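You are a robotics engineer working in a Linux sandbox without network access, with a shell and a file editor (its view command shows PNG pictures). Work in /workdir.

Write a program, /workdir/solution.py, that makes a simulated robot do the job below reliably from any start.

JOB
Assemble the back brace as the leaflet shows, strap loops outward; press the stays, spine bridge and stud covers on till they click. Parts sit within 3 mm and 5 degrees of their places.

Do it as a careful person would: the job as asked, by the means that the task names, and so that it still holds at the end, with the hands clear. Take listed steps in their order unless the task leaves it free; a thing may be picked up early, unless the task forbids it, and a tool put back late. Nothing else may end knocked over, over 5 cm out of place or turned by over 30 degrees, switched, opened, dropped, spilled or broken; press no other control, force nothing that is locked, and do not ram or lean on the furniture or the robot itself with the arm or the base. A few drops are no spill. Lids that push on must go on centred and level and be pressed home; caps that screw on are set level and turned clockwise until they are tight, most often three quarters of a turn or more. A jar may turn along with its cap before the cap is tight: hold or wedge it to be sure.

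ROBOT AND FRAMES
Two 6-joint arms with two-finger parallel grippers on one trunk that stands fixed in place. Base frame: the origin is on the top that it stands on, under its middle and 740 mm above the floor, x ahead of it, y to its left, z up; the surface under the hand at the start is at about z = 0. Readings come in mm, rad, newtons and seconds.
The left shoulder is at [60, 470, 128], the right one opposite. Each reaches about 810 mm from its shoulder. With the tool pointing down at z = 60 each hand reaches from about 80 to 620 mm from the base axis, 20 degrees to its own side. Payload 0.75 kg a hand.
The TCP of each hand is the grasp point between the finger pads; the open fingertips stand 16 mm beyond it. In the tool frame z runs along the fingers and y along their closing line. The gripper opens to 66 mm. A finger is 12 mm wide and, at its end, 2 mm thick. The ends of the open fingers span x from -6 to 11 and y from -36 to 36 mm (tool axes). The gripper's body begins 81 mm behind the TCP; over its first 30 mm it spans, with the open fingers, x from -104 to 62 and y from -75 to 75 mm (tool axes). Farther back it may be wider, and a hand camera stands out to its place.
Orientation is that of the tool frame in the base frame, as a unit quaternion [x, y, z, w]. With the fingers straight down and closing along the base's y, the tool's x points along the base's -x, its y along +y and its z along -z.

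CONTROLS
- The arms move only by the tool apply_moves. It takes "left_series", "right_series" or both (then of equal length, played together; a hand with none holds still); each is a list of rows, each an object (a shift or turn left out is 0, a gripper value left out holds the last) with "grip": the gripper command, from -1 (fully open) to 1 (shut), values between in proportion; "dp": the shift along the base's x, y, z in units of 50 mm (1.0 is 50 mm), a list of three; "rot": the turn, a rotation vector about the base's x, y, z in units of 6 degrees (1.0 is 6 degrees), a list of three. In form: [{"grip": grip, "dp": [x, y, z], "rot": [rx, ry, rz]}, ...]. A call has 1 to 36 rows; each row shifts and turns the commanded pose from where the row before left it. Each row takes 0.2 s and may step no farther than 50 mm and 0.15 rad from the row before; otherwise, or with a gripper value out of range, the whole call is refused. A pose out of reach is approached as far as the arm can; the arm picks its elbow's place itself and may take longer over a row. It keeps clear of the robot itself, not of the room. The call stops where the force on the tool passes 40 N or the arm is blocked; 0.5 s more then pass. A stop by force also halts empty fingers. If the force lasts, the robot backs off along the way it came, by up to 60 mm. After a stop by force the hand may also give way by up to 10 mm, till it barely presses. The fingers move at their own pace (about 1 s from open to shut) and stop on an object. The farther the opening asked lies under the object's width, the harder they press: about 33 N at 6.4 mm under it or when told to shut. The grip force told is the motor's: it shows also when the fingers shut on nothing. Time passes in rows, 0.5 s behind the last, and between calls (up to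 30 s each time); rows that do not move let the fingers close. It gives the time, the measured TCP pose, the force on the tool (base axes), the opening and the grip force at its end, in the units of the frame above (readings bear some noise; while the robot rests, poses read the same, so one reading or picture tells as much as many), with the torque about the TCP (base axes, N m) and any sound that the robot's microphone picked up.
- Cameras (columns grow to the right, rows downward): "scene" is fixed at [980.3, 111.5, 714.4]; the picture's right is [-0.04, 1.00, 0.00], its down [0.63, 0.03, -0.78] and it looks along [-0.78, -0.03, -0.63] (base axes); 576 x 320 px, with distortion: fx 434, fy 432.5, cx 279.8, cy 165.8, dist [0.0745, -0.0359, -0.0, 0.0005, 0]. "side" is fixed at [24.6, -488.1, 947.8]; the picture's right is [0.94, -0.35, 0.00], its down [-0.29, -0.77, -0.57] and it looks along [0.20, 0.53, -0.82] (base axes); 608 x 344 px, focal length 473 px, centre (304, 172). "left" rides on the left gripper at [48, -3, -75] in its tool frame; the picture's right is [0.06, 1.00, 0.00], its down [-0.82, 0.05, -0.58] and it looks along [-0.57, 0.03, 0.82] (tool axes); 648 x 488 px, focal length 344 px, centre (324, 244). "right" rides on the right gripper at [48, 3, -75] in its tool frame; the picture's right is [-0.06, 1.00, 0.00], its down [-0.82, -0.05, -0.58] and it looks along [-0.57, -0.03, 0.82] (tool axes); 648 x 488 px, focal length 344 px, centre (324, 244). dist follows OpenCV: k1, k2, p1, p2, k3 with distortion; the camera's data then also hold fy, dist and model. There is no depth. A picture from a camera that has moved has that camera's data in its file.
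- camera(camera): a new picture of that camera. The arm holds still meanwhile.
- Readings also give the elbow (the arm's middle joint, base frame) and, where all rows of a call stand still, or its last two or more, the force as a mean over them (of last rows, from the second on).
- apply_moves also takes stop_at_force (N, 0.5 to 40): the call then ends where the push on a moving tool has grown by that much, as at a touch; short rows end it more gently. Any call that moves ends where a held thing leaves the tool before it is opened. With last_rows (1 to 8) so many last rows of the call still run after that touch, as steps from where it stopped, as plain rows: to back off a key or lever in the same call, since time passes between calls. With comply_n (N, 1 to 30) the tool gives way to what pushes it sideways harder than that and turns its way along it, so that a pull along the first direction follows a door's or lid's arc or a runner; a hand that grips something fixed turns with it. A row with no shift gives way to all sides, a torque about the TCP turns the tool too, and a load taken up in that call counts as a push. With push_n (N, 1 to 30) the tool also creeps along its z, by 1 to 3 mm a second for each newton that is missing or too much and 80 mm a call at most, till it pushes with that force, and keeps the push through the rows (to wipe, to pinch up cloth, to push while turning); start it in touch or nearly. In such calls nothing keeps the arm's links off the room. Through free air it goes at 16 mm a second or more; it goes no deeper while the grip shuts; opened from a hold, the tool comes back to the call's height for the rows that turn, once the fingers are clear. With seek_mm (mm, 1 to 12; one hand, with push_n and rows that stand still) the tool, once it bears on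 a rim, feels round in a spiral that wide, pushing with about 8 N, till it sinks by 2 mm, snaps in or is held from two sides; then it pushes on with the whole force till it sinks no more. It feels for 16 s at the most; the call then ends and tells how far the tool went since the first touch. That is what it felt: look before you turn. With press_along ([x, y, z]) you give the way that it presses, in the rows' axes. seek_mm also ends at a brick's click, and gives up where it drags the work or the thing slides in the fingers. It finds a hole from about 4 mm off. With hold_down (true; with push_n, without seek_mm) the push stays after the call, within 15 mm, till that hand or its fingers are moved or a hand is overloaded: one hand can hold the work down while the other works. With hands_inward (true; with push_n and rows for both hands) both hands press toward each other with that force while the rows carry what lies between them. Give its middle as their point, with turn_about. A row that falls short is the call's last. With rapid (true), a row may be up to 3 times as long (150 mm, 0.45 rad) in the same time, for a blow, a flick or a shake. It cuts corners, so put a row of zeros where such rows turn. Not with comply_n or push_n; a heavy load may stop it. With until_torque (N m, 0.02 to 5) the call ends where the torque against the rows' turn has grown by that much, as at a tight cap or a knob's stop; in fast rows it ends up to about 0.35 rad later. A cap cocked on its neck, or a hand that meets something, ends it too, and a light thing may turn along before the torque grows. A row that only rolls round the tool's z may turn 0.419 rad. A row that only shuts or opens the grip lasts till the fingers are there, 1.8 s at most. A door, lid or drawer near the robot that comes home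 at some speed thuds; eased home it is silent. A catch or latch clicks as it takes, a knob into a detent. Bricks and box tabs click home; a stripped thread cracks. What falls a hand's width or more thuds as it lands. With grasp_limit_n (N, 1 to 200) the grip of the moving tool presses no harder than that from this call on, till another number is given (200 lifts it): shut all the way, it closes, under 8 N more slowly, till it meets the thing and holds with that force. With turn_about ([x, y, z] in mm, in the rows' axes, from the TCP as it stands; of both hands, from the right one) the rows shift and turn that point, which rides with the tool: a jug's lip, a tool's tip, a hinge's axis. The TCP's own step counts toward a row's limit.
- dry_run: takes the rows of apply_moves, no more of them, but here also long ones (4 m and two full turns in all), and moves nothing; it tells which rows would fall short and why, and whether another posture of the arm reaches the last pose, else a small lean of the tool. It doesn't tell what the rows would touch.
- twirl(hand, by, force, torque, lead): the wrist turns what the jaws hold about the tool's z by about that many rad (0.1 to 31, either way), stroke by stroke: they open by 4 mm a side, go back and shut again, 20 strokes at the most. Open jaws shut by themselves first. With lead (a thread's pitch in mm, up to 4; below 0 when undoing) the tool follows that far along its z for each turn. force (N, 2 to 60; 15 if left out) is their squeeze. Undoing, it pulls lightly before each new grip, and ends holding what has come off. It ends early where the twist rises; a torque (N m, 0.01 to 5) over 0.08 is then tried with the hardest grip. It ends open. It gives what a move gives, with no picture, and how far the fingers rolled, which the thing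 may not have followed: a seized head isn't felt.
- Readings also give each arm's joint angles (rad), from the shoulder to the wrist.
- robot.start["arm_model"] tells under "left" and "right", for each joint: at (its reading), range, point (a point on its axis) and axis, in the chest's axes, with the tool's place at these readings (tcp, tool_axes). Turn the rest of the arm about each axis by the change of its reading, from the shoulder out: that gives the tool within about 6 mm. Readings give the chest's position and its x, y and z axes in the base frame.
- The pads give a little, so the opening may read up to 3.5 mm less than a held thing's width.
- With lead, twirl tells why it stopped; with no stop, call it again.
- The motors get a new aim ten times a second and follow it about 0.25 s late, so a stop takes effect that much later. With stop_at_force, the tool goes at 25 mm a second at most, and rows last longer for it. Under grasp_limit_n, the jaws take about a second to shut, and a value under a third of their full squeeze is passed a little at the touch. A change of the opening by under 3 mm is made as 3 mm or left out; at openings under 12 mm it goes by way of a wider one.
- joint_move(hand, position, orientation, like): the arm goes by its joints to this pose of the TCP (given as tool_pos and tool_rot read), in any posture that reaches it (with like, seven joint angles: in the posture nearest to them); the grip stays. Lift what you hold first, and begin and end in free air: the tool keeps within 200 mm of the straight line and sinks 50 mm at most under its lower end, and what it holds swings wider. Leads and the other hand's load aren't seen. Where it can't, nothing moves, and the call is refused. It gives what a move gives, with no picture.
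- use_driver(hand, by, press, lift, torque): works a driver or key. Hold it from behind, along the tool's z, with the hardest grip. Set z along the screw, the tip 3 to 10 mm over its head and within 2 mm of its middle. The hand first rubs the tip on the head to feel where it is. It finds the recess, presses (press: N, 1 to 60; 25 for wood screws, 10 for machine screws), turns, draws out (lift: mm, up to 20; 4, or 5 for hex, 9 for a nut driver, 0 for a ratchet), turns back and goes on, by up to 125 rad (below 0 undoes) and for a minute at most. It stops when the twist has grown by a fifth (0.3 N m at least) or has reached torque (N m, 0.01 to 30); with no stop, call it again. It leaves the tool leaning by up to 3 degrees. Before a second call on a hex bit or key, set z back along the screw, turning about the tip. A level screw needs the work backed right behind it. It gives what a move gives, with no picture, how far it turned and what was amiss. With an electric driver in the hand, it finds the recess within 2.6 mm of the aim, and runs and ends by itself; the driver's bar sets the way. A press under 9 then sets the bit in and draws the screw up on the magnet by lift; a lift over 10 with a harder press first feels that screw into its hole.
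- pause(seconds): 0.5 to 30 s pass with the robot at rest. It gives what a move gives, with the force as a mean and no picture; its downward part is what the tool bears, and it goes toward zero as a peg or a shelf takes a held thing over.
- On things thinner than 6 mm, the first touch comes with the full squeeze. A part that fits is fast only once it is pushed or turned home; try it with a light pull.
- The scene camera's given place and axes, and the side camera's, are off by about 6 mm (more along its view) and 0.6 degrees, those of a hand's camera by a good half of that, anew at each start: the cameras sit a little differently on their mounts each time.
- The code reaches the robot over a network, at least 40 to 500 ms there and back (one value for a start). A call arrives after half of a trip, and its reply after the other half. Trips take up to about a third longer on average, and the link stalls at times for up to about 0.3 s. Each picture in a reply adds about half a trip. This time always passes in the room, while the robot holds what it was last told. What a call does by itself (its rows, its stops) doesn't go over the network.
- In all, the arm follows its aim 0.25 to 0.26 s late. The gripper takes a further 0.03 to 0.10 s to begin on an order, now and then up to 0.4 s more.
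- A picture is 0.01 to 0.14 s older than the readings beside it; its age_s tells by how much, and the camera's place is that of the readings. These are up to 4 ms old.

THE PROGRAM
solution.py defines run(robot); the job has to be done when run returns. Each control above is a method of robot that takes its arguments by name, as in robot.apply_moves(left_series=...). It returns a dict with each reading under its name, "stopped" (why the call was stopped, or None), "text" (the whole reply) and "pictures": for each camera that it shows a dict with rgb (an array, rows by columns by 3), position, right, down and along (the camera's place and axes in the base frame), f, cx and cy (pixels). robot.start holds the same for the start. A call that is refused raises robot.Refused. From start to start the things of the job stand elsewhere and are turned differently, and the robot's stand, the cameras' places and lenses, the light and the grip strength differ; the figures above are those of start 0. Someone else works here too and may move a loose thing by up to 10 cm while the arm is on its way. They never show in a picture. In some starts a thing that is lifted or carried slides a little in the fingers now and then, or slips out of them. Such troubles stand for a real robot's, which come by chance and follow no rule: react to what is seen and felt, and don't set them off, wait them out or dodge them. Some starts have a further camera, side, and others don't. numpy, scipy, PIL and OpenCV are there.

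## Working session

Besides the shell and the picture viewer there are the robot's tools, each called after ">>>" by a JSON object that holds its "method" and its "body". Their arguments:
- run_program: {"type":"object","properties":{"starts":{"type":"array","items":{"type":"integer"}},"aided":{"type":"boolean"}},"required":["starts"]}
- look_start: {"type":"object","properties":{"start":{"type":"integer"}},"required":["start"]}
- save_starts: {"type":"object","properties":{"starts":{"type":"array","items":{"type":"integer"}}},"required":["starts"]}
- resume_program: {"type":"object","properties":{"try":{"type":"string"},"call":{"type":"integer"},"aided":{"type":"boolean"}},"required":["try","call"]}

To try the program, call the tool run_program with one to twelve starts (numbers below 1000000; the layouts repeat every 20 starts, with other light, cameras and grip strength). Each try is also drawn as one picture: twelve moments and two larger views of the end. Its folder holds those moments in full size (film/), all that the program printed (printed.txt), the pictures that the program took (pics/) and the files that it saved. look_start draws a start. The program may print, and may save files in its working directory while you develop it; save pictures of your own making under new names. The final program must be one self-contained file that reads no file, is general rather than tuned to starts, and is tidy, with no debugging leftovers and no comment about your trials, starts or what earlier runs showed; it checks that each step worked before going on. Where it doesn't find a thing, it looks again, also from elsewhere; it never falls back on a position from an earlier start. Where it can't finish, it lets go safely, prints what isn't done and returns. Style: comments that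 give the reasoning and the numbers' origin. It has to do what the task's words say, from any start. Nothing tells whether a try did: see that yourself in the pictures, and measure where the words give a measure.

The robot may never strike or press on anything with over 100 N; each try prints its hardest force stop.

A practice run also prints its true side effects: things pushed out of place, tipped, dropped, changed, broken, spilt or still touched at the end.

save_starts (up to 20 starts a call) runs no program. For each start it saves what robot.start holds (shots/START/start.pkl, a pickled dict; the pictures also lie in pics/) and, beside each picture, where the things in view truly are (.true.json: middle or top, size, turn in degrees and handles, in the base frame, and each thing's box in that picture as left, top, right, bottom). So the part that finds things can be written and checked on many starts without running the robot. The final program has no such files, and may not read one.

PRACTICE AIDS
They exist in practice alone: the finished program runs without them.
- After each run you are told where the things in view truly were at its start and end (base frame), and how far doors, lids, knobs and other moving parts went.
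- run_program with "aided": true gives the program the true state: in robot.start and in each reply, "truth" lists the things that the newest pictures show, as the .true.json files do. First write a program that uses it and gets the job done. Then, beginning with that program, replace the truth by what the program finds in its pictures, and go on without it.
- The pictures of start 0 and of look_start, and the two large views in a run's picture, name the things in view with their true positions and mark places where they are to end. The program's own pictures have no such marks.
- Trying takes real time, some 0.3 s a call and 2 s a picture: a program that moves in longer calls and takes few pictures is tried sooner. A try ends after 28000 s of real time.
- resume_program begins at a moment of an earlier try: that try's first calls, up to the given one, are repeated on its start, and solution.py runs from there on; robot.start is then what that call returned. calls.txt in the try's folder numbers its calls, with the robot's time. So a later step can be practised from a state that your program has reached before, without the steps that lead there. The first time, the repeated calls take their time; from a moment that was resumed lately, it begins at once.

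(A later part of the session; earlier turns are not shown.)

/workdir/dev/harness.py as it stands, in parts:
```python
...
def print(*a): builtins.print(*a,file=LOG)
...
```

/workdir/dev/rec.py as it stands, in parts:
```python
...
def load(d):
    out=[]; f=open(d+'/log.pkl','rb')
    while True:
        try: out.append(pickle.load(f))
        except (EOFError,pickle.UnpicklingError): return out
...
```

>>> {"method": "run_program", "body": {"starts": [6,7,8,9], "aided": true}}

```text
start 6: the program ran to its end; ended at 1380 s after 1022 calls; force stops 0; side effects: none; picture: runs/030_start6/film.png
truly, at the start (base frame, mm): pulley carrier middle [405.0, -228.0, 24.0], turned -90.0 degrees; lace pulley middle [160.0, -108.0, 4.0], turned -154.0 degrees; lace pulley middle [189.0, -320.0, 13.0], turned 143.0 degrees; lace pulley middle [223.0, -250.0, 13.0], turned -169.0 degrees; pulley cover middle [405.0, -315.0, 24.0], turned -90.0 degrees; pulley carrier middle [405.0, 122.0, 24.0], turned -90.0 degrees; lace pulley middle [282.0, -202.0, 13.0], turned -166.0 degrees; lace pulley middle [148.0, -258.0, 4.0], turned 145.0 degrees; lace pulley middle [148.0, -176.0, 4.0], turned 85.0 degrees; pulley cover middle [405.0, -390.0, 24.0], turned -90.0 degrees; short stay middle [405.0, 276.0, 21.0], turned -90.0 degrees; long stay middle [405.0, 320.0, 21.0], turned -90.0 degrees; long stay middle [405.0, 232.0, 21.0], turned -90.0 degrees; short stay middle [405.0, 188.0, 21.0], turned -90.0 degrees; stud cover middle [279.0, 232.0, 15.0], turned 73.0 degrees; stud cover middle [233.0, 91.0, 15.0], turned 133.0 degrees
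truly, at the end (base frame, mm): pulley carrier middle [381.0, -143.0, 20.0], turned -90.0 degrees; lace pulley middle [412.0, 46.0, 22.0], turned -126.0 degrees; lace pulley middle [350.0, -135.0, 22.0], turned 128.0 degrees; lace pulley middle [412.0, -135.0, 22.0], turned 162.0 degrees; pulley cover middle [381.0, 46.0, 25.0], turned 90.0 degrees; pulley carrier middle [381.0, 54.0, 20.0], turned 90.0 degrees; lace pulley middle [350.0, 46.0, 22.0], turned -165.0 degrees; lace pulley middle [381.0, -136.0, 22.0], turned 118.0 degrees; lace pulley middle [381.0, 46.0, 22.0], turned 115.0 degrees; pulley cover middle [380.0, -135.0, 25.0], turned -90.0 degrees; short stay middle [381.0, 3.0, 17.0], turned -90.0 degrees; long stay middle [381.0, -29.0, 17.0], turned -90.0 degrees; long stay middle [381.0, -61.0, 17.0], turned -90.0 degrees; short stay middle [381.0, -93.0, 17.0], turned 90.0 degrees; stud cover middle [441.0, -135.0, 38.0], turned 13.0 degrees; stud cover middle [321.0, -135.0, 38.0], turned 104.0 degrees
Step 1: the long stay did not click.
The brace is assembled.
done 19 cpu 47 MB 319

start 7: the program ran to its end; ended at 475 s after 288 calls; force stops 0; side effects: none; picture: runs/030_start7/film.png
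truly, at the start (base frame, mm): pulley carrier middle [391.0, -184.0, 24.0], turned -100.0 degrees; lace pulley middle [145.0, 42.0, 4.0], turned 142.0 degrees; lace pulley middle [189.0, -110.0, 13.0], turned -91.0 degrees; lace pulley middle [97.0, -42.0, 4.0], turned 175.0 degrees; pulley cover middle [405.0, -265.0, 24.0], turned -90.0 degrees; pulley carrier middle [405.0, 172.0, 24.0], turned -90.0 degrees; lace pulley middle [157.0, -182.0, 4.0], turned -41.0 degrees; lace pulley middle [148.0, -45.0, 4.0], turned -64.0 degrees; lace pulley middle [146.0, -279.0, 4.0], turned -109.0 degrees; pulley cover middle [482.0, -333.0, 13.0], turned -103.0 degrees; short stay middle [405.0, 326.0, 21.0], turned -90.0 degrees; long stay middle [405.0, 370.0, 21.0], turned -90.0 degrees; long stay middle [405.0, 282.0, 21.0], turned -90.0 degrees; short stay middle [405.0, 238.0, 21.0], turned -90.0 degrees; stud cover middle [269.0, 290.0, 15.0], turned -83.0 degrees; stud cover middle [262.0, 244.0, 15.0], turned -99.0 degrees
truly, at the end (base frame, mm): pulley carrier middle [391.0, -184.0, 24.0], turned -100.0 degrees; lace pulley middle [145.0, 42.0, 4.0], turned 142.0 degrees; lace pulley middle [189.0, -110.0, 13.0], turned -91.0 degrees; lace pulley middle [97.0, -42.0, 4.0], turned 175.0 degrees; pulley cover middle [405.0, -265.0, 24.0], turned -90.0 degrees; pulley carrier middle [405.0, 172.0, 24.0], turned -90.0 degrees; lace pulley middle [157.0, -182.0, 4.0], turned -41.0 degrees; lace pulley middle [148.0, -45.0, 4.0], turned -64.0 degrees; lace pulley middle [146.0, -279.0, 4.0], turned -109.0 degrees; pulley cover middle [482.0, -333.0, 13.0], turned -103.0 degrees; short stay middle [405.0, 326.0, 21.0], turned -90.0 degrees; long stay middle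 [380.0, 21.0, 17.0], turned -90.0 degrees; long stay middle [415.0, 136.0, 13.0], turned -88.0 degrees; short stay middle [405.0, 238.0, 21.0], turned -90.0 degrees; stud cover middle [269.0, 290.0, 15.0], turned -83.0 degrees; stud cover middle [262.0, 244.0, 15.0], turned -99.0 degrees
Step 2: the left arm was stopped: stopped in row 7 (left hand): the held thing left the tool; the commanded pose is now the measured one.
Step 2: the fingers cannot get at the long stay.
Step 2: the fingers cannot get at the long stay.
Step 2: the fingers cannot get at the long stay.
Step 2: the fingers cannot get at the long stay.
Step 2: the fingers cannot get at the long stay.
Step 2: the fingers cannot get at the long stay.
Step 2: the fingers cannot get at the long stay.
GIVING UP step 2 failed eight times
Not fitted: long stay (step 2), short stay (step 3), short stay (step 4), spine bridge (step 5), pulley carrier (step 6), pulley carrier (step 7), pulley (step 8), pulley (step 9), pulley (step 10), pulley (step 11), pulley (step 12), pulley (step 13), pulley cover (step 14), pulley cover (step 15), stud cover (step 16), stud cover (step 17), stud cover (step 18), stud cover (step 19).
done 1 cpu 36 MB 314

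start 8: the program ran to its end; ended at 1607 s after 1081 calls; force stops 0; side effects: none; picture: runs/030_start8/film.png
truly, at the start (base frame, mm): pulley carrier middle [405.0, -128.0, 24.0], turned -90.0 degrees; lace pulley middle [221.0, -227.0, 13.0], turned 121.0 degrees; lace pulley middle [150.0, -22.0, 4.0], turned 154.0 degrees; lace pulley middle [166.0, 21.0, 4.0], turned -87.0 degrees; pulley cover middle [358.0, -212.0, 16.0], turned -70.0 degrees; pulley carrier middle [405.0, 222.0, 24.0], turned -90.0 degrees; lace pulley middle [117.0, 91.0, 4.0], turned 178.0 degrees; lace pulley middle [230.0, -98.0, 13.0], turned 38.0 degrees; lace pulley middle [189.0, -181.0, 13.0], turned -23.0 degrees; pulley cover middle [481.0, -249.0, 21.0], turned 11.0 degrees; short stay middle [405.0, 376.0, 21.0], turned -90.0 degrees; long stay middle [405.0, 420.0, 21.0], turned -90.0 degrees; long stay middle [405.0, 332.0, 21.0], turned -90.0 degrees; short stay middle [405.0, 288.0, 21.0], turned -90.0 degrees; stud cover middle [188.0, 281.0, 15.0], turned -122.0 degrees; stud cover middle [273.0, 435.0, 15.0], turned 86.0 degrees
truly, at the end (base frame, mm): pulley carrier middle [381.0, -44.0, 20.0], turned -90.0 degrees; lace pulley middle [350.0, -35.0, 22.0], turned 80.0 degrees; lace pulley middle [350.0, 144.0, 22.0], turned -163.0 degrees; lace pulley middle [381.0, 144.0, 22.0], turned -121.0 degrees; pulley cover middle [381.0, 144.0, 25.0], turned 90.0 degrees; pulley carrier middle [381.0, 152.0, 20.0], turned 90.0 degrees; lace pulley middle [412.0, 144.0, 22.0], turned -137.0 degrees; lace pulley middle [412.0, -35.0, 22.0], turned 32.0 degrees; lace pulley middle [381.0, -35.0, 22.0], turned -36.0 degrees; pulley cover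 middle [381.0, -36.0, 25.0], turned 90.0 degrees; short stay middle [381.0, 6.0, 17.0], turned -90.0 degrees; long stay middle [381.0, 38.0, 17.0], turned -90.0 degrees; long stay middle [381.0, 70.0, 17.0], turned -90.0 degrees; short stay middle [381.0, 102.0, 17.0], turned -90.0 degrees; stud cover middle [321.0, 144.0, 38.0], turned -107.0 degrees; stud cover middle [441.0, 144.0, 38.0], turned 55.0 degrees
Step 2: the fingers cannot get at the long stay.
Step 2: the fingers cannot get at the long stay.
Step 2: the fingers cannot get at the long stay.
Step 2: the fingers cannot get at the long stay.
Step 4: the fingers cannot get at the short stay.
Step 14: the right arm was stopped: stopped in row 6 (right hand): the held thing left the tool; the commanded pose is now the measured one.
The brace is assembled.
done 19 cpu 69 MB 319

start 9: the program ran to its end; ended at 1808 s after 1310 calls; force stops 0; side effects: none; picture: runs/030_start9/film.png
truly, at the start (base frame, mm): pulley carrier middle [367.0, -219.0, 23.0], turned 84.0 degrees; lace pulley middle [143.0, -129.0, 4.0], turned -14.0 degrees; lace pulley middle [211.0, -159.0, 13.0], turned -27.0 degrees; lace pulley middle [84.0, -77.0, 4.0], turned -124.0 degrees; pulley cover middle [350.0, -300.0, 16.0], turned 99.0 degrees; pulley carrier middle [405.0, 122.0, 24.0], turned -90.0 degrees; lace pulley middle [192.0, -222.0, 13.0], turned -170.0 degrees; lace pulley middle [79.0, -189.0, 4.0], turned -179.0 degrees; lace pulley middle [260.0, -215.0, 13.0], turned 126.0 degrees; pulley cover middle [405.0, -390.0, 24.0], turned -90.0 degrees; short stay middle [405.0, 276.0, 21.0], turned -90.0 degrees; long stay middle [405.0, 320.0, 21.0], turned -90.0 degrees; long stay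 middle [405.0, 232.0, 21.0], turned -90.0 degrees; short stay middle [405.0, 188.0, 21.0], turned -90.0 degrees; stud cover middle [247.0, 240.0, 15.0], turned 53.0 degrees; stud cover middle [253.0, 337.0, 15.0], turned -30.0 degrees
truly, at the end (base frame, mm): pulley carrier middle [353.0, 34.0, 37.0], turned 98.0 degrees; lace pulley middle [143.0, -129.0, 4.0], turned -14.0 degrees; lace pulley middle [210.0, -160.0, 13.0], turned -27.0 degrees; lace pulley middle [84.0, -77.0, 4.0], turned -124.0 degrees; pulley cover middle [349.0, -301.0, 16.0], turned 99.0 degrees; pulley carrier middle [391.0, 68.0, 22.0], turned 119.0 degrees; lace pulley middle [191.0, -223.0, 13.0], turned -170.0 degrees; lace pulley middle [79.0, -189.0, 4.0], turned -179.0 degrees; lace pulley middle [259.0, -216.0, 13.0], turned 126.0 degrees; pulley cover middle [404.0, -391.0, 24.0], turned -90.0 degrees; short stay middle [379.0, 2.0, 17.0], turned -90.0 degrees; long stay middle [379.0, -30.0, 17.0], turned -90.0 degrees; long stay middle [379.0, -62.0, 17.0], turned -90.0 degrees; short stay middle [379.0, -94.0, 17.0], turned 90.0 degrees; stud cover middle [247.0, 239.0, 15.0], turned 53.0 degrees; stud cover middle [253.0, 336.0, 15.0], turned -30.0 degrees
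Step 1: the long stay does not sit at its place.
Step 1: the long stay would not go on.
Step 1: the long stay would not go on.
Step 2: the long stay does not sit at its place.
Step 2: the right arm was stopped: stopped in row 6 (right hand): the held thing left the tool; the commanded pose is now the measured one.
Step 6: the left arm was stopped: stopped in row 25 (left hand): the held thing left the tool; the commanded pose is now the measured one.
Step 6: the pulley carrier does not sit at its place.
Step 6: no pulley carrier is to be seen.
Step 6: no pulley carrier is to be seen.
Step 6: no pulley carrier is to be seen.
Step 6: the pulley carrier does not sit at its place.
Step 6: the pulley carrier would not go on.
Step 6: the pulley carrier is no longer where it was.
GIVING UP step 6 failed eight times
Not fitted: pulley carrier (step 6), pulley carrier (step 7), pulley (step 8), pulley (step 9), pulley (step 10), pulley (step 11), pulley (step 12), pulley (step 13), pulley cover (step 14), pulley cover (step 15), stud cover (step 16), stud cover (step 17), stud cover (step 18), stud cover (step 19).
done 5 cpu 133 MB 490
```

```bash
cd /workdir; python dev/digest.py 030; grep -v "^   panel" runs/030_start7/log.txt | cut -c1-260 | head -40
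```

```text
030_start6 clicks 38? 33 21 28 27 20 22 26 15 18 | !1: the long stay did not click. 3:down@289[1.5,-2.8,-0.3] 6:low 4.1 11:low 8.8 13:tr150F 16:held#97 0.71 [-0.2,-0.3,-0.5,0.1,5.8,-0.0] 17:held#100 0.72 [-0.4,-0.3,-0.6,0.1,5.3,-0.0] 17:lying#101 0.89 [3.2,-0.1,-0.0,0.0,-0.0,-0.0] 18:down@979[0.3,1.9,0.5]
030_start7 clicks 22 | !2: the left arm was stopped: stopped in row 7 (left han [1 long stay [ 35. 131.   8.] None] !2: the fingers cannot get at the long stay. [1 long stay [ 35. 132.   9.] None] !2: the fingers cannot get at the long stay. [1 long stay [ 34. 132.   9.] None] !2: the fingers cannot get at the long stay. [1 long stay [ 36. 132.   8.] None] !2: the fingers cannot get at the long stay. [1 long stay [ 35. 132.   8.] None] !2: the fingers cannot get at the long stay. [1 long stay [ 36. 132.   9.] None] !2: the fingers cannot get at the long stay. [1 long stay [ 35. 132.   9.] None] !2: the fingers cannot get at the long stay.
030_start8 clicks 23 14 17 18 24 18 25 17 28 | [1 long stay [128.  -8.  10.] None] !2: the fingers cannot get at the long stay. [1 long stay [ -57. -402.   -1.] None] !2: the fingers cannot get at the long stay. [1 long stay [ -80. -398.    1.] None] !2: the fingers cannot get at the long stay. [1 long stay [ -19. -653.   -0.] None] !2: the fingers cannot get at the long stay. [3 short stay [-115. -405.    0.] None] !4: the fingers cannot get at the short stay. 5:held#90 0.94 [-0.2,0.1,-3.8,-0.3,4.2,0.1] !14: the right arm was stopped: stopped in row 6 (right  13:held#137 0.99 [0.9,-0.2,-2.6,0.2,-4.4,0.3] 14:down@833[1.8,1.5,-0.5] 15:held#143 0.76 [-0.2,-0.1,-0.4,0.1,6.0,-0.0] 16:held#146 0.79 [-0.4,-0.1,-0.3,0.1,6.1,-0.0]
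030_start9 clicks 19 24 26 30 27 | 0:lying#24 0.92 [-2.7,-0.7,0.6,0.0,-0.5,-0.1] !1: the long stay does not sit at its place. 0:lying#37 1.0 [-0.5,0.3,3.4,0.5,1.7,-0.0] 0:low 4.5 0:low 3.6 0:low 4.2 0:low 3.3 0:low 3.2 0:low 3.4 0:low 3.2 !1: the long stay would not go on. 0:lying#55 0.99 [-1.4,-0.1,3.4,-0.5,-1.6,0.1] 0:down@261[2.2,2.9,1.2] 0:down@266[1.3,2.2,0.9] 0:low 6.6 0:low 4.7 0:low 6.7 0:low 4.9 0:low 7.1 0:held#61 0.99 [0.7,-0.5,-1.1,-0.3,-3.1,1.1] 0:low 5.5 0:low 5.4 !1: the long stay would not go on. 0:lying#73 1.0 [-1.0,0.2,3.7,0.5,1.8,-0.1] 0:low 3.9 0:low 3.4 0:low 3.8 0:low 6.8 0:low 2.7 1:seated#82 1.0 [0.8,0.3,3.5,-0.1,-1.8,-0.2] !2: the long stay does not sit at its place. 1:lying#93 1.0 [4.2,-0.1,-1.7,0.1,1.5,-0.1] !2: the right arm was stopped: stopped in row 6 (right h 3:lying#110 0.99 [-0.9,-2.6,-0.0,0.0,0.1,-0.7] !6: the left arm was stopped: stopped in row 25 (left ha STOCK 13/14 5:held#128 0.5 [-0.1,0.7,0.6,0.2,0.2,1.4] 5:low 23.3 5:held#129 0.52 [-0.1,0.5,1.5,-0.1,-0.8,1.1] 5:low 10.9 5:seated#130 0.35 [0.1,-1.5,4.6,0.3,-0.7,1.3] !6: the pulley carrier does not sit at its place. STOCK 12/14 !6: no pulley carrier is to be seen. STOCK 12/14 !6: no pulley carrier is to be seen. STOCK 12/14 !6: no pulley carrier is to be seen. STOCK 13/14 5:low 14.0 5:low 13.7 5:low 25.8 5:low 13.4 5:held#176 0.59 [0.1,0.1,2.0,0.6,-2.3,0.1] 5:low 15.6 5:low 12.0 5:seated#178 0.35 [-0.3,-2.4,3.4,0.2,1.0,0.3] !6: the pulley carrier does not sit at its place. STOCK 13/14 5:down@1143[1.3,-0.3,2.3] 5:held#190 0.58 [-0.0,-0.2,-0.6,-0.6,-0.1,-0.1] 5:low 27.0 5:held#191 0.58 [0.0,0.0,0.1,-0.1,-0.2,0.1] 5:low 16.4 5:low 28.6 5:held#193 0.56 [-0.1,0.0,-0.1,0.1,0.2,0.0] 5:low 28.4 5:held#194 0.59 [0.1,0.0,0.2,-0.0,-0.4,0.0] 5:low 16.6 5:held#195 0.58 [0.1,0.0,0.4,0.1,-0.6,0.0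] 5:low 17.0 5:low 26.7 !6: the pulley carrier would not go on. STOCK 13/14 [5 pulley carrier [ 2. 78. 32.] None] 5:lying#207 0.83 [-0.5,0.2,-0.0,-3.8,-1.0,-0.0] 5:lying#208 0.61 [6.8,0.2,-2.4,-18.2,6.2,7.8] !6: the pulley carrier is no longer where it was.
   stock 19 of 19 [('pley', -233, -284, 0, 0), ('pley', -232, -50, 0, 0), ('pley', -223, -188, 0, 0), ('pley', -235, 37, 0, 0), ('pley', -283, -48, 0, 0), ('sver', -156, 353, 9, 0), ('sver', -118, 239, 9, 0), ('sver', -111, 285, 9, 0), ('pver', 101, -339, 5, 5
0 long stay [ 24. 365.  17.] ('left', (-22, 2.5, 0, 10), 3.7, True)
   lying #24 177 1.0 1.0 [ 0.3 -0.7  0.   0.   0.4 -0.1] z 17.0
   down @66 z 20.7 F [ 0. -1.  2.] w 26.1 [-0.1  0.3 -0.2]   
   shut @67 z 20.5 F [ 1. -1.  4.] w 12.9    
   held #25 148 0.83 0.69 [ 0.3 -0.2  0.3  0.1  0.   0. ] z 45.6
   lowered 1.7 @84 z 17.6 F [-2.  4.  9.] w 12.9    [[0.7,0.6,-7.2],[0.3,1.0,-5.7],[0.3,0.3,-4.0],[0.3,0.2,-2.4],[-0.1,0.3,-1.7],[-0.4,0.3,-1.8],[-0.6,0.4,-1.7]]
   seated #26 170 1.0 1.0 [ 0.7  0.1  1.8 -0.   0.6  0.2] z 14.8
   touch left (0, 9.0, 90, 10) 1.1 @102 z 23.0 F [-6.  9.  9.] w 21.8    [[-0.0,-0.3,-3.3],[0.5,-1.6,-1.3],[0.3,-1.5,-1.1],[0.3,-0.7,-1.2],[0.2,-0.4,-1.1]]
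   pushed @106 z 21.6 F [-2. -0. 22.] w 21.8 [ 0.6 -1.2  0.1]  snap [[-1.0,1.0,11.0,0.0,-0.5,0.1],[-2.0,0.0,14.0,0.0,-0.7,0.3],[-2.0,-0.0,17.0,0.1,-1.0,0.4],[-2.0,-0.0,22.0,0.5,-0.9,1.4]]
1 long stay [ 25. 277.  17.] ('left', (-22, 2.5, 0, 18), 4.9, True)
   lying #27 165 1.0 1.0 [ 0.5 -0.7  0.   0.   0.3 -0.1] z 17.0
   down @118 z 21.9 F [ 0. -0.  2.] w 26.1 [ 0.4 -0.6 -0.7]   
   shut @119 z 21.4 F [ 0. -0.  5.] w 12.9    
Step 2: the left arm was stopped: stopped in row 7 (left hand): the held thing left the tool; the commanded pose is now the measured one.
   stock 18 of 18 [('pley', -233, -284, 0, 0), ('pley', -232, -50, 0, 0), ('pley', -223, -187, -1, 0), ('pley', -235, 37, 0, 0), ('pley', -283, -47, 0, 0), ('sver', -156, 353, 9, 0), ('sver', -118, 239, 9, 0), ('sver', -111, 285, 9, 0), ('sdge', -155, 0, 17, 0
1 long stay [ 35. 131.   8.] None
Step 2: the fingers cannot get at the long stay.
   stock 18 of 18 [('pley', -234, -284, 0, 0), ('pley', -233, -50, 0, 0), ('pley', -224, -187, -1, 0), ('pley', -235, 37, 0, 0), ('pley', -283, -47, 0, 0), ('sver', -156, 353, 9, 0), ('sver', -118, 239, 9, 0), ('sver', -111, 285, 9, 0), ('sdge', -155, 0, 16, 0
1 long stay [ 35. 132.   9.] None
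Step 2: the fingers cannot get at the long stay.
   stock 18 of 18 [('pley', -234, -284, -1, 0), ('pley', -232, -50, 0, 0), ('pley', -223, -187, -1, 0), ('pley', -235, 37, 0, 0), ('pley', -283, -47, 0, 0), ('sver', -156, 353, 9, 0), ('sver', -118, 239, 8, 0), ('sver', -111, 285, 9, 0), ('sdge', -155, 0, 17, 
1 long stay [ 34. 132.   9.] None
Step 2: the fingers cannot get at the long stay.
   stock 18 of 18 [('pley', -234, -284, -1, 0), ('pley', -232, -49, 0, 0), ('pley', -224, -187, -1, 0), ('pley', -235, 37, 0, 0), ('pley', -283, -47, -1, 0), ('sver', -156, 353, 9, 0), ('sver', -118, 239, 9, 0), ('sver', -111, 285, 9, 0), ('sdge', -155, 0, 16,
1 long stay [ 36. 132.   8.] None
Step 2: the fingers cannot get at the long stay.
   stock 18 of 18 [('pley', -234, -284, -1, 0), ('pley', -232, -50, 0, 1), ('pley', -224, -187, -1, 0), ('pley', -235, 37, 0, 0), ('pley', -283, -47, -1, 0), ('sver', -156, 353, 9, 0), ('sver', -118, 239, 8, 0), ('sver', -111, 285, 9, 0), ('sdge', -155, 0, 16,
1 long stay [ 35. 132.   8.] None
Step 2: the fingers cannot get at the long stay.
   stock 18 of 18 [('pley', -234, -284, -1, 0), ('pley', -233, -50, 0, 1), ('pley', -224, -187, -1, 0), ('pley', -235, 37, 0, 0), ('pley', -283, -47, -1, 0), ('sver', -156, 353, 9, 0), ('sver', -118, 239, 8, 1), ('sver', -111, 285, 9, 1), ('sdge', -155, 0, 16,
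1 long stay [ 36. 132.   9.] None
Step 2: the fingers cannot get at the long stay.
   stock 18 of 18 [('pley', -234, -284, -1, 0), ('pley', -232, -50, 0, 1), ('pley', -224, -187, -1, 0), ('pley', -235, 37, 0, 1), ('pley', -283, -47, -1, 1), ('sver', -156, 353, 9, 0), ('sver', -118, 239, 9, 1), ('sver', -111, 285, 9, 1), ('sdge', -155, 0, 16,
1 long stay [ 35. 132.   9.] None
Step 2: the fingers cannot get at the long stay.
GIVING UP step 2 failed eight times
Not fitted: long stay (step 2), short stay (step 3), short stay (step 4), spine bridge (step 5), pulley carrier (step 6), pulley carrier (step 7), pulley (step 8), pulley (step 9), pulley (step 10), pulley (step 11), pulley (step 12), pulley (step 13), pulley 
done 1 cpu 36 MB 314
```

View /workdir/runs/030_start7/film.png

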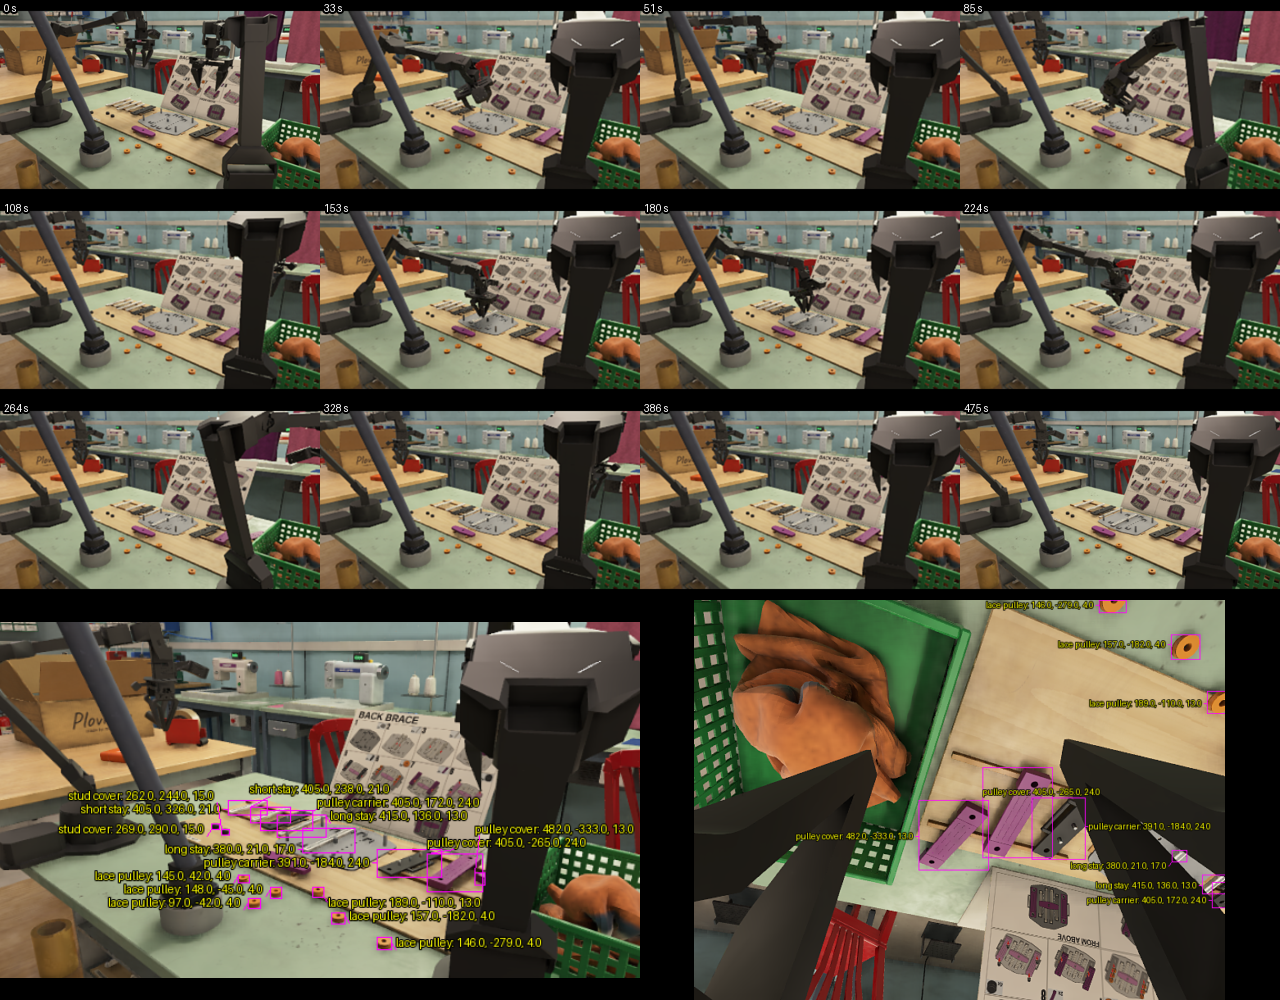

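```bash
cd /workdir; ls runs/030_start7/pics | head -60 | tr '\n' ' '; cat mont.py; cat dev/exp.py dev/rec.py dev/calls.py; cat src/e_fingers.py src/b_shape.py src/a_math.py
```

```text
000_left.json 000_left.png 000_right.json 000_right.png 000_scene.json 000_scene.png 000_side.json 000_side.png 007_left.json 007_left.png 010_left.json 010_left.png 013_left.json 013_left.png 015_left.json 015_left.png 018_left.json 018_left.png 021_left.json 021_left.png 023_left.json 023_left.png 027_left.json 027_left.png 030_left.json 030_left.png 032_left.json 032_left.png 034_left.json 034_left.png 037_left.json 037_left.png 041_right.json 041_right.png 043_right.json 043_right.png 046_right.json 046_right.png 048_right.json 048_right.png 051_right.json 051_right.png 053_right.json 053_right.png 056_right.json 056_right.png 060_right.json 060_right.png 062_right.json 062_right.png 064_right.json 064_right.png 067_right.json 067_right.png 069_right.json 069_right.png 073_left.json 073_left.png 088_left.json 088_left.png import sys, cv2, numpy as np
# usage: mont.py out cols scale rot files...
out,cols,scale,rot=sys.argv[1],int(sys.argv[2]),float(sys.argv[3]),int(sys.argv[4])
ims=[]
for f in sys.argv[5:]:
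    im=cv2.imread(f)
    if rot: im=im[::-1,::-1].copy()
    im=cv2.resize(im,None,fx=scale,fy=scale,interpolation=cv2.INTER_CUBIC if scale>1 else cv2.INTER_AREA)
    cv2.putText(im,f.split('/')[-1][:-4],(4,14),0,0.5,(0,255,255),1)
    ims.append(im)
H=max(i.shape[0] for i in ims);W=max(i.shape[1] for i in ims)
ims=[np.pad(i,((0,H-i.shape[0]),(0,W-i.shape[1]),(0,0))) for i in ims]
while len(ims)%cols: ims.append(np.zeros_like(ims[0]))
cv2.imwrite(out,np.vstack([np.hstack(ims[r:r+cols]) for r in range(0,len(ims),cols)]))
from core import *
from rec import Rec,checkpoint,restore
import models
np.set_printoptions(precision=2,suppress=True,linewidth=200)
KEPT=[]
def keep(v): return dict(rgb=v.rgb,hand=v.arm.hand,joints=v.joints,opening=v.opening,f=v.f,cx=v.centre[0]+.5,cy=v.centre[1]+.5,camera=v.arm.camera(v.joints)[0],free=np.packbits(v.free),tool=v.arm.tool(v.joints))
def look(a,**extra):
    v=a.look(); KEPT.append(dict(keep(v),**extra)); pickle.dump(dict(views=KEPT),open('views.pkl','wb')); return v
def go(a,T,**k):
    q=a.solve(T)
    if q is None: print('unreachable',a.hand,T[:3,3],a.stretch(T)); q=a.solve(T,a.joints)
    return a.follow([q],**k)
def park(a): go(a,a.base@pose((230,a.side*400,260),leaning(-a.side*20*DEG)))
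def grip_pose(x,height,yaw,pitch):
    R=leaning(yaw,pitch); return pose(np.array([x,0,height+4.9*abs(np.sin(pitch))])-R@TIP,R)
def tip(a): return apply(a.tool(),TIP)
def say(a,t): print(t,tip(a),'F',a.force.round(1),'w',a.opening,a.reply[a.hand+'_grip_force'],a.reply['stopped'] or '',[ (k,v) for k,v in a.reply.items() if 'sound' in k or 'hear' in k])
def jaws(a,w,**k): 
    a.asked_opening=w; a.note(a.robot.apply_moves(**{a.hand+'_series':[{'grip':1-2*w/66}]},**k))
def pose6(T): return np.r_[T[:3,3],rotvec(T[:3,:3])/DEG]
import pickle, numpy as np
from scipy.spatial.transform import Rotation as Rot
class Rec:
    """records every call (without pixels) to log.pkl"""
    def __init__(s,robot):
        s._r=robot; s.start=robot.start; s.Refused=robot.Refused; s._f=open('log.pkl','wb'); s.n=0
        s._put('start',{},robot.start)
    def _put(s,name,kw,r):
        r=dict(r); r['pictures']={c:{k:v for k,v in p.items() if k!='rgb'} for c,p in r.get('pictures',{}).items()}
        pickle.dump((name,kw,r),s._f); s._f.flush()
    def __getattr__(s,name):
        f=getattr(s._r,name)
        def call(**kw):
            s.n+=1
            r=f(**kw); s._put(name,kw,r); return r
        return call
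def load(d):
    out=[]; f=open(d+'/log.pkl','rb')
    while True:
        try: out.append(pickle.load(f))
        except (EOFError,pickle.UnpicklingError): return out
DOWN=np.array([[-1.,0,0],[0,1,0],[0,0,-1]])
def ori(yaw=0,pitch=0,roll=0):
    return Rot.from_euler('ZYX',[yaw,-pitch,roll],degrees=True).as_matrix()@DOWN
class Simple:
    def __init__(s,robot):
        s.robot=Rec(robot); s.r=robot.start
        s.cmd={h:s.pose(h) for h in('left','right')}; s.yaw={'left':[0,0,0],'right':[0,0,0]}
    def pose(s,h): return np.array(s.r[h+'_tool_pos']),Rot.from_quat(s.r[h+'_tool_rot']).as_matrix()
    def go(s,h,p,ypr=None,grip=None,step=30,**kw):
        p0,R0=s.cmd[h]; y0=np.array(s.yaw[h],float); y1=y0 if ypr is None else np.array(ypr,float)
        d=np.array(p)-p0
        n=int(max(1,np.ceil(np.linalg.norm(d)/step),np.ceil(np.linalg.norm(y1-y0)/7)))
        rows=[]
        for i in range(n):
            R=ori(*(y0+(y1-y0)*(i+1)/n)); w=Rot.from_matrix(R@R0.T).as_rotvec(); R0=R
            rows.append({'dp':list(d/n/50),'rot':list(w/np.radians(6))})
            if grip is not None: rows[-1]['grip']=grip
        s.r=s.robot.apply_moves(**{h+'_series':rows},**kw); s.cmd[h]=(np.array(p,float),R0); s.yaw[h]=y1
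        if s.r['stopped']: print('STOP',s.r['stopped'])
        return s.r
    def grip(s,h,g):
        s.r=s.robot.apply_moves(**{h+'_series':[{'grip':g}]}); return s.r
    def pic(s,h): return s.robot.camera(camera=h)['pictures'][h]
class _P(pickle.Pickler):
    def persistent_id(s,o):
        if isinstance(o,Rec): return 'robot'
        if o is Rec.shapes.get(id(o),(None,))[0] and o is not None: return Rec.shapes[id(o)][1]
Rec.shapes={}
def checkpoint(robot,name,state):
    import gzip
    with gzip.open(f'ck_{robot.n:04d}_{name}.pkl','wb',1) as f: _P(f).dump(state)
def restore(robot,path,names={}):
    class U(pickle.Unpickler):
        def persistent_load(s,p): return robot if p=='robot' else names[p]
    robot.n=int(path.split('ck_')[1][:4])
    import gzip
    return U(gzip.open(path,'rb')).load()
import sys; sys.path.insert(0,'/workdir/dev')
import numpy as np, rec
np.set_printoptions(precision=3,suppress=True,linewidth=220)
L=rec.load('/workdir/runs/'+sys.argv[1]); a,b=int(sys.argv[2]),int(sys.argv[3]); off=int(sys.argv[4]) if len(sys.argv)>4 else 0
for i in range(a,b+1):
    name,kw,r=L[i-off]
    if name=='camera': print(i,'camera'); continue
    h='left' if 'left_series' in kw or kw.get('hand')=='left' else 'right'
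    rows=kw.get(h+'_series',[]); dp=sum((np.array(x.get('dp',[0,0,0.]))*50 for x in rows),np.zeros(3))
    print(i,h[0],len(rows),dp.round(1),np.array(r[h+'_tool_pos']),'F',r[h+'_force'],np.array(r[h+'_joint angles']),r[h+'_grip_width'],r['stopped'] or '',r.get('heard') or '', [l for l in r['text'].splitlines() if 'short' in l or 'clear' in l or 'reach' in l][:1] or '')

# ----------------------------------------------------------------------------------------------
# The fingers in the hand camera's picture.
# ----------------------------------------------------------------------------------------------

# A finger's contour as its camera sees it: tool x, distance outside half the opening, tool z.  It
# runs down the back of the finger, across the tip and up the pad (measured by the parallax between
# several openings; the tip is 16 mm beyond the TCP, as the robot's data say).
FINGER = np.array([[19.5, 26.2, -39.6], [8.55, 1.8, 16], [8.6, 0.05, 16], [-1.2, 0, 15.8], [-18, 4.6, -29.6]])
# The round root of the finger, which fills the sides of the picture when the jaws are nearly shut.
FINGER_ROOT = np.array([[29, 8, -49.3], [29, 60, -49.3], [10, 60, -62], [10, 8, -62]])
TIP = np.array([3.7, 0, 16])  # middle between the two fingertips, in the tool frame


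def finger_points(points, opening, side):
    return (points + Y * opening / 2) * [1, side, 1]


def finger_shape(opening):
    shape = Shape()
    for side in (-1, 1):
        line = finger_points(FINGER, opening, side)
        for a, b, outward in zip(line, line[1:], (X, X, -side * Y, -side * Y)):
            shape.edge(a, b, -Z, Z, outward, DARK)
    return shape.finish()


def free_of_fingers(view, mount, opening):
    """The pixels that the fingers leave free; mount is the camera's pose in the tool frame."""
    covered = np.zeros(view.free.shape, np.uint8)
    for side in (-1, 1):
        line = view.project(finger_points(FINGER, opening, side), mount)
        back, pad = (line[i] + 1500 * unit(line[i] - line[j]) for i, j in ((0, 1), (4, 3)))
        root = view.project(finger_points(FINGER_ROOT, opening, side), mount)
        for outline in (np.vstack([back, line, pad, [pad + [side * 2000, 0]]]), root):
            cv2.fillPoly(covered, [np.rint(outline).astype(np.int32)], 1)
    return cv2.dilate(covered, np.ones((7, 7), np.uint8)) == 0


# ----------------------------------------------------------------------------------------------
# Shapes: edges to match against pictures, and convex solids that hide what lies behind them.
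# ----------------------------------------------------------------------------------------------

# An edge is sought where a mix of red, green and blue falls from its inside to its outside.
# EITHER stands for a change of brightness in either direction.
UNSEEN, BRIGHT, DARK, PURPLE, ORANGE, WHITE, GREY, EITHER = range(-1, 7)
MIXES = np.array([[0.33, 0.34, 0.33], [-0.33, -0.34, -0.33], [0.35, -1.0, 0.55],
                  [1.0, -0.6, -0.5], [0.0, 0.2, 0.8], [-0.9, 0.0, 0.9], [0.33, 0.34, 0.33]], np.float32)
EDGE_PITCH = 1.5  # mm between the points taken along an edge


def circle(radius, x=0.0, y=0.0, corners=24):
    angles = np.arange(corners) * 2 * np.pi / corners
    radius = radius / np.cos(np.pi / corners)  # puts the middles of the sides on the circle
    return np.c_[x + radius * np.cos(angles), y + radius * np.sin(angles)]


def rectangle(x0, x1, y0, y1):
    return np.array([[x0, y0], [x1, y0], [x1, y1], [x0, y1]], float)


def rounded(corners, radii, steps=4):
    """A convex outline with its corners rounded."""
    corners = np.asarray(corners, float)
    points = []
    for i, radius in enumerate(radii):
        a, b = unit(corners[i - 1] - corners[i]), unit(corners[(i + 1) % len(radii)] - corners[i])
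        if not radius:
            points.append(corners[i])
            continue
        centre = corners[i] + unit(a + b) * radius / np.sin(np.arccos(a @ b) / 2)
        first = np.arctan2(a[0], -a[1])
        for angle in first + np.linspace(0, np.pi - np.arccos(a @ b), steps + 1):
            points.append(centre + radius * np.array([np.cos(angle), np.sin(angle)]))
    return np.array(points)


class Shape:
    """Outlines run anticlockwise seen from above; z = 0 is the underside."""

    def __init__(self):
        self.rows = []
        self.solids = []
        self.corners = []

    def edge(self, a, b, face, other, outward, mix, crease=UNSEEN):
        """An edge between two faces.  It shows as part of the contour where just one of them faces
        the camera, and where both do only if a mix for such a crease is given."""
        count = max(1, int(np.linalg.norm(b - a) / EDGE_PITCH + 0.37))
        share = (np.arange(count) + 0.5)[:, None] / count
        rest = np.r_[unit(b - a), face, other, outward, mix, crease]
        self.rows.append(np.c_[a + share * (b - a), np.tile(rest, (count, 1))])

    def solid(self, points):
        planes = ConvexHull(points).equations
        self.solids.append(planes[np.unique(planes.round(3), axis=0, return_index=True)[1]])
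        self.corners.append(np.asarray(points, float))

    def loft(self, rings, mix, crease=UNSEEN, upright=True, foot=True):
        """A solid through rings of (height, outline), from the bottom up.  upright and foot tell
        whether the edges between the rings, and those of the lowest ring, can be seen."""
        rings = [np.c_[outline, np.full(len(outline), z)] for z, outline in rings]
        self.solid(np.vstack(rings))
        if mix is None:
            return
        count = len(rings[0])
        along = np.roll(rings[0], -1, 0) - rings[0]
        outward = unit(np.cross(along, Z))
        sides = [unit(np.cross(along, high - low)) for low, high in zip(rings, rings[1:])]
        faces = [np.tile(-Z, (count, 1))] + sides + [np.tile(Z, (count, 1))]
        for k, ring in enumerate(rings):
            for i in range(count):
                if foot or k:
                    self.edge(ring[i], ring[(i + 1) % count], faces[k + 1][i], faces[k][i], outward[i],
                              mix, crease if k == len(sides) else UNSEEN)
                if upright and k < len(sides):
                    self.edge(ring[i], rings[k + 1][i], sides[k][i - 1], sides[k][i],
                              unit(outward[i - 1] + outward[i]), mix)

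    def prism(self, outline, low, high, mix, **options):
        self.loft([(low, outline), (high, outline)], mix, **options)

    def rim(self, outline, z, mix, crease=None, hole=False):
        """The border of an upper face, or of a hole in one."""
        ring = np.c_[outline, np.full(len(outline), z)]
        for a, b in zip(ring, np.roll(ring, -1, 0)):
            outward = unit(np.cross(b - a, Z)) * (-1 if hole else 1)
            self.edge(a, b, Z, outward, outward, mix, mix if crease is None else crease)

    def finish(self, swell=0.02):
        """Drops the edges along which one solid merely joins another.  By about `swell` all edges may
        seem to lie farther out or in, as the light falls on their roundings; a fit solves for that
        too, or it would take it for a change of distance."""
        self.swell = swell
        self.hull = np.vstack(self.corners + [np.zeros((0, 3))])
        rows = np.vstack(self.rows)
        keep = np.ones(len(rows), bool)
        for planes in self.solids:
            here = (rows[:, :3] @ planes[:, :3].T + planes[:, 3]).max(1)
            beyond = ((rows[:, :3] + 0.3 * rows[:, 12:15]) @ planes[:, :3].T + planes[:, 3]).max(1)
            on_side = (np.abs(rows[:, :3] @ planes[:, :3].T + planes[:, 3])
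                       + 9 * (np.abs(planes[:, 2]) > 0.9)).min(1) < 0.05
            keep &= ~((beyond < 0.01) & (on_side | (here < -0.05)))
        rows = rows[keep]
        self.point, self.along, self.face, self.other, self.outward = np.split(rows[:, :15], 5, 1)
        self.mix, self.crease = rows[:, 15:].astype(int).T
        return self

    def tipped(self, angle):
        """Its pose when it is tipped so far about y, with its middle over the origin, on the ground."""
        T = pose(axes=rot(Y * angle)) @ pose(-Z * self.hull[:, 2].max() / 2)
        return raised(T, -apply(T, self.hull)[:, 2].min())

    def on_side(self):
        shape, T = copy.copy(self), self.tipped(np.pi / 2)
        shape.point, shape.hull = apply(T, self.point), apply(T, self.hull)
        shape.along, shape.face, shape.other, shape.outward = (
            vectors @ T[:3, :3].T for vectors in (self.along, self.face, self.other, self.outward))
        shape.corners = [apply(T, corners) for corners in self.corners]
        shape.solids = [planes @ inv(T) for planes in self.solids]
        return shape

import contextlib
import copy
import itertools

import cv2
import numpy as np
from scipy.linalg import block_diag
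from scipy.optimize import linprog
from scipy.spatial import ConvexHull
from scipy.spatial.transform import Rotation

# ----------------------------------------------------------------------------------------------
# Poses.  Lengths are in mm and angles in rad; a pose is a 4 x 4 matrix.
# ----------------------------------------------------------------------------------------------

X, Y, Z = np.eye(3)
DEG = np.pi / 180


def unit(v):
    v = np.asarray(v, float)
    return v / np.maximum(np.linalg.norm(v, axis=-1, keepdims=True), 1e-12)


def wrap(angle, period=2 * np.pi):
    return (angle + period / 2) % period - period / 2


def rot(vector):
    return cv2.Rodrigues(np.asarray(vector, float))[0]


def rotvec(matrix):
    return Rotation.from_matrix(matrix).as_rotvec()


def pose(position=(0, 0, 0), axes=None):
    T = np.eye(4)
    T[:3, 3] = position
    if axes is not None:
        T[:3, :3] = axes
    return T


def level(x, y, z, yaw=0.0):
    return pose((x, y, z), rot(Z * yaw))


def inv(T):
    return pose(-T[:3, :3].T @ T[:3, 3], T[:3, :3].T)


def apply(T, points):
    return np.asarray(points, float) @ T[:3, :3].T + T[:3, 3]


def nudged(T, step):
    """T shifted by step[:3] and turned about its own origin by step[3:], in the outer axes."""
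    return pose(T[:3, 3] + step[:3], rot(step[3:]) @ T[:3, :3])


def gap(T, start):
    """The step for which nudged(start, step) is T."""
    return np.r_[T[:3, 3] - start[:3, 3], rotvec(T[:3, :3] @ start[:3, :3].T)]


def raised(T, height):
    return pose(T[:3, 3] + Z * height, T[:3, :3])


def yaw_of(T):
    return np.arctan2(T[1, 0], T[0, 0])


def tilt_of(T):
    return np.arccos(np.clip(T[2, 2], -1, 1))


def spread(*sigmas):
    """Covariance of a step from three standard deviations in mm and three in degrees."""
    return np.diag((np.array(sigmas, float) * [1, 1, 1, DEG, DEG, DEG]) ** 2)
```

```bash
cd /workdir; cat > dev/vw.py <<'E'
# usage: vw.py RUN out cols scale idx...   (views by number in views.pkl; 'l' lists them)
import sys,pickle,cv2,numpy as np
sys.path.insert(0,'/workdir/dev')
V=pickle.load(open(f'/workdir/runs/{sys.argv[1]}/views.pkl','rb'))['views']
if sys.argv[2]=='l':
    print(' '.join(f"{i}{v['hand'][0]}{'s' if v.get('survey') else ''}@{v['call']}" for i,v in enumerate(V))); sys.exit()
cols,scale=int(sys.argv[3]),float(sys.argv[4]); ims=[]
for a in sys.argv[5:]:
    i=int(a); im=cv2.imdecode(V[i]['rgb'],1)[...,::-1].copy()
    im=cv2.resize(im,None,fx=scale,fy=scale,interpolation=cv2.INTER_CUBIC if scale>1 else cv2.INTER_AREA)
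    cv2.putText(im,a,(4,14),0,0.5,(0,255,255),1); ims.append(im)
while len(ims)%cols: ims.append(np.zeros_like(ims[0]))
cv2.imwrite(sys.argv[2],np.vstack([np.hstack(ims[r:r+cols]) for r in range(0,len(ims),cols)]))
E
for s in 7 8 9; do python dev/vw.py 030_start$s l | cut -c1-2300; done; python dev/calls.py 030_start7 118 126
```

```text
0l@6 1l@8 2l@10 3l@12 4l@14 5l@16 6l@18 7ls@21 8ls@23 9ls@25 10ls@27 11ls@29 12r@32 13r@34 14r@36 15r@38 16r@40 17r@42 18r@44 19rs@47 20rs@49 21rs@51 22rs@53 23rs@55 24l@58 25l@71 26l@89 27l@110 28ls@128 29ls@130 30ls@132 31ls@134 32ls@136 33rs@139 34rs@141 35rs@143 36rs@145 37rs@147 38rs@151 39rs@153 40rs@155 41rs@157 42rs@159 43ls@162 44ls@164 45ls@166 46ls@168 47ls@170 48ls@174 49ls@176 50ls@178 51ls@180 52ls@182 53rs@185 54rs@187 55rs@189 56rs@191 57rs@193 58rs@197 59rs@199 60rs@201 61rs@203 62rs@205 63ls@208 64ls@210 65ls@212 66ls@214 67ls@216 68ls@220 69ls@222 70ls@224 71ls@226 72ls@228 73rs@231 74rs@233 75rs@235 76rs@237 77rs@239 78rs@243 79rs@245 80rs@247 81rs@249 82rs@251 83ls@254 84ls@256 85ls@258 86ls@260 87ls@262 88ls@266 89ls@268 90ls@270 91ls@272 92ls@274 93rs@277 94rs@279 95rs@281 96rs@283 97rs@285
0l@6 1l@8 2l@10 3l@12 4l@14 5l@16 6l@18 7ls@21 8ls@23 9ls@25 10ls@27 11ls@29 12r@32 13r@34 14r@36 15r@38 16r@40 17r@42 18r@44 19rs@47 20rs@49 21rs@51 22rs@53 23rs@55 24l@58 25l@71 26l@89 27ls@113 28ls@115 29ls@117 30ls@119 31ls@121 32rs@124 33rs@126 34rs@128 35rs@130 36rs@132 37rs@136 38rs@138 39rs@140 40rs@142 41rs@144 42ls@147 43ls@149 44ls@151 45ls@153 46ls@155 47ls@159 48ls@161 49ls@163 50ls@165 51ls@167 52rs@170 53rs@172 54rs@174 55rs@176 56rs@178 57rs@182 58rs@184 59rs@186 60rs@188 61rs@190 62ls@193 63ls@195 64ls@197 65ls@199 66ls@201 67l@203 68l@216 69l@233 70l@253 71l@266 72l@283 73ls@307 74ls@309 75ls@311 76ls@313 77ls@315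 78rs@318 79rs@320 80rs@322 81rs@324 82rs@326 83l@329 84l@342 85l@360 86l@380 87l@392 88l@410 89l@431 90l@443 91l@464 92r@468 93r@480 94r@506 95l@510 96l@522 97l@538 98l@540 99l@552 100l@569 101l@571 102l@583 103l@599 104r@603 105r@615 106r@631 107r@633 108r@645 109r@661 110r@663 111r@675 112r@692 113rs@695 114rs@697 115rs@699 116rs@701 117rs@703 118ls@706 119ls@708 120ls@710 121ls@712 122ls@714 123r@717 124rs@735 125rs@737 126rs@739 127rs@741 128rs@743 129ls@746 130ls@748 131ls@750 132ls@752 133ls@754 134r@757 135r@770 136l@786 137l@798 138l@822 139r@826 140r@843 141r@865 142l@869 143l@881 144l@900 145l@921 146l@933 147l@951 148l@973 149l@985 150l@1000 151l@1025 152l@1037 153l@1055
0l@6 1l@8 2l@10 3l@12 4l@14 5l@16 6l@18 7ls@21 8ls@23 9ls@25 10ls@27 11ls@29 12r@32 13r@34 14r@36 15r@38 16r@40 17r@42 18r@44 19rs@47 20rs@49 21rs@51 22rs@53 23rs@55 24l@58 25l@71 26l@89 27ls@94 28ls@96 29ls@98 30ls@100 31ls@102 32rs@105 33rs@107 34rs@109 35rs@111 36rs@113 37r@115 38r@128 39r@141 40r@153 41r@165 42r@177 43r@190 44r@203 45rs@233 46rs@235 47rs@237 48rs@239 49rs@241 50ls@244 51ls@246 52ls@248 53ls@250 54ls@252 55r@255 56r@276 57r@289 58r@300 59r@311 60r@324 61r@336 62r@349 63rs@381 64rs@383 65rs@385 66rs@387 67rs@389 68ls@392 69ls@394 70ls@396 71ls@398 72ls@400 73r@403 74r@416 75r@429 76r@443 77r@455 78r@467 79r@484 80l@506 81l@519 82l@537 83ls@542 84ls@544 85ls@546 86ls@548 87ls@550 88rs@553 89rs@555 90rs@557 91rs@559 92rs@561 93r@563 94rs@580 95rs@582 96rs@584 97rs@586 98rs@588 99ls@591 100ls@593 101ls@595 102ls@597 103ls@599 104r@603 105l@627 106l@640 107l@657 108l@680 109l@693 110r@710 111r@723 112r@739 113r@762 114r@774 115r@793 116l@817 117ls@835 118ls@837 119ls@839 120ls@841 121ls@843 122rs@846 123rs@848 124rs@850 125rs@852 126rs@854 127r@856 128r@868 129r@881 130r@902 131rs@907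 132rs@909 133rs@911 134rs@913 135rs@915 136ls@918 137ls@920 138ls@922 139ls@924 140ls@926 141ls@930 142ls@932 143ls@934 144ls@936 145ls@938 146rs@941 147rs@943 148rs@945 149rs@947 150rs@949 151rs@953 152rs@955 153rs@957 154rs@959 155rs@961 156ls@964 157ls@966 158ls@968 159ls@970 160ls@972 161ls@976 162ls@978 163ls@980 164ls@982 165ls@984 166rs@987 167rs@989 168rs@991 169rs@993 170rs@995 171l@998 172l@1009 173l@1027 174l@1043 175l@1055 176l@1072 177l@1089 178l@1109 179ls@1114 180ls@1116 181ls@1118 182ls@1120 183ls@1122 184rs@1125 185rs@1127 186rs@1129 187rs@1131 188rs@1133 189l@1136 190l@1147 191l@1159 192l@1174 193l@1186 194l@1198 195l@1214 196l@1228 197ls@1257 198ls@1259 199ls@1261 200ls@1263 201ls@1265 202rs@1268 203rs@1270 204rs@1272 205rs@1274 206rs@1276 207r@1278 208r@1306
118 l 3 [-0.1 -0.1 -3.2] [381.4 279.3  39.4] F [0.3, -0.1, 2.2] [ 0.641  0.103  0.     2.161 -0.332  0.644  0.876] 26.1   
119 l 1 [0. 0. 0.] [381.2 279.3  38.9] F [0.2, -0.1, 5.3] [ 0.641  0.105  0.     2.161 -0.332  0.644  0.876] 12.9   
120 l 4 [ 3.8 -2.7 45.9] [380.8 280.1  72.8] F [-0.5, 0.3, -3.4] [ 0.641  0.033  0.     2.115 -0.291  0.757  0.827] 12.9   
121 l 10 [ -29.3 -295.1   -1.7] [392.   62.8  86.6] F [2.3, -1.7, 0.0] [ 0.993  0.515  0.     1.342 -0.316  1.121  1.105] 0.0 stopped in row 7 (left hand): the held thing left the tool; the commanded pose is now the measured one  
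122 l 3 [ 0.  0. 30.] [391.5  64.7 105.9] F [-0.2, 0.4, -2.9] [ 0.993  0.508  0.     1.286 -0.309  1.206  1.082] 0.0   
123 l 0 [0. 0. 0.] [391.9  64.1 106.3] F [0.2, -0.5, 0.6] [ 0.993  0.506  0.     1.286 -0.309  1.203  1.082] 0.0   
124 l 2 [ 0.4 -0.6  0.4] [392.2  64.3 106.4] F [-0.5, 0.7, -0.1] [ 0.993  0.506  0.     1.286 -0.311  1.203  1.082] 0.0   
125 l 1 [0. 0. 0.] [392.   65.  106.3] F [-2.7, 3.6, -0.8] [ 0.993  0.506  0.     1.286 -0.311  1.206  1.082] 5.9   
126 l 6 [-1.1  1.4 68.4] [392.3  65.5 162.9] F [1.3, -0.6, -2.4] [ 0.995  0.482  0.     1.138 -0.3    1.377  1.031] 5.9   
```

```bash
cd /workdir; python dev/vw.py 030_start7 /tmp/a.png 2 1 28 29; python dev/vw.py 030_start8 /tmp/b.png 2 1 26 27 32 35; python dev/vw.py 030_start9 /tmp/c.png 3 0.8 26 37 38 117 118 122 130 131 207
```

```text
(no output)
```

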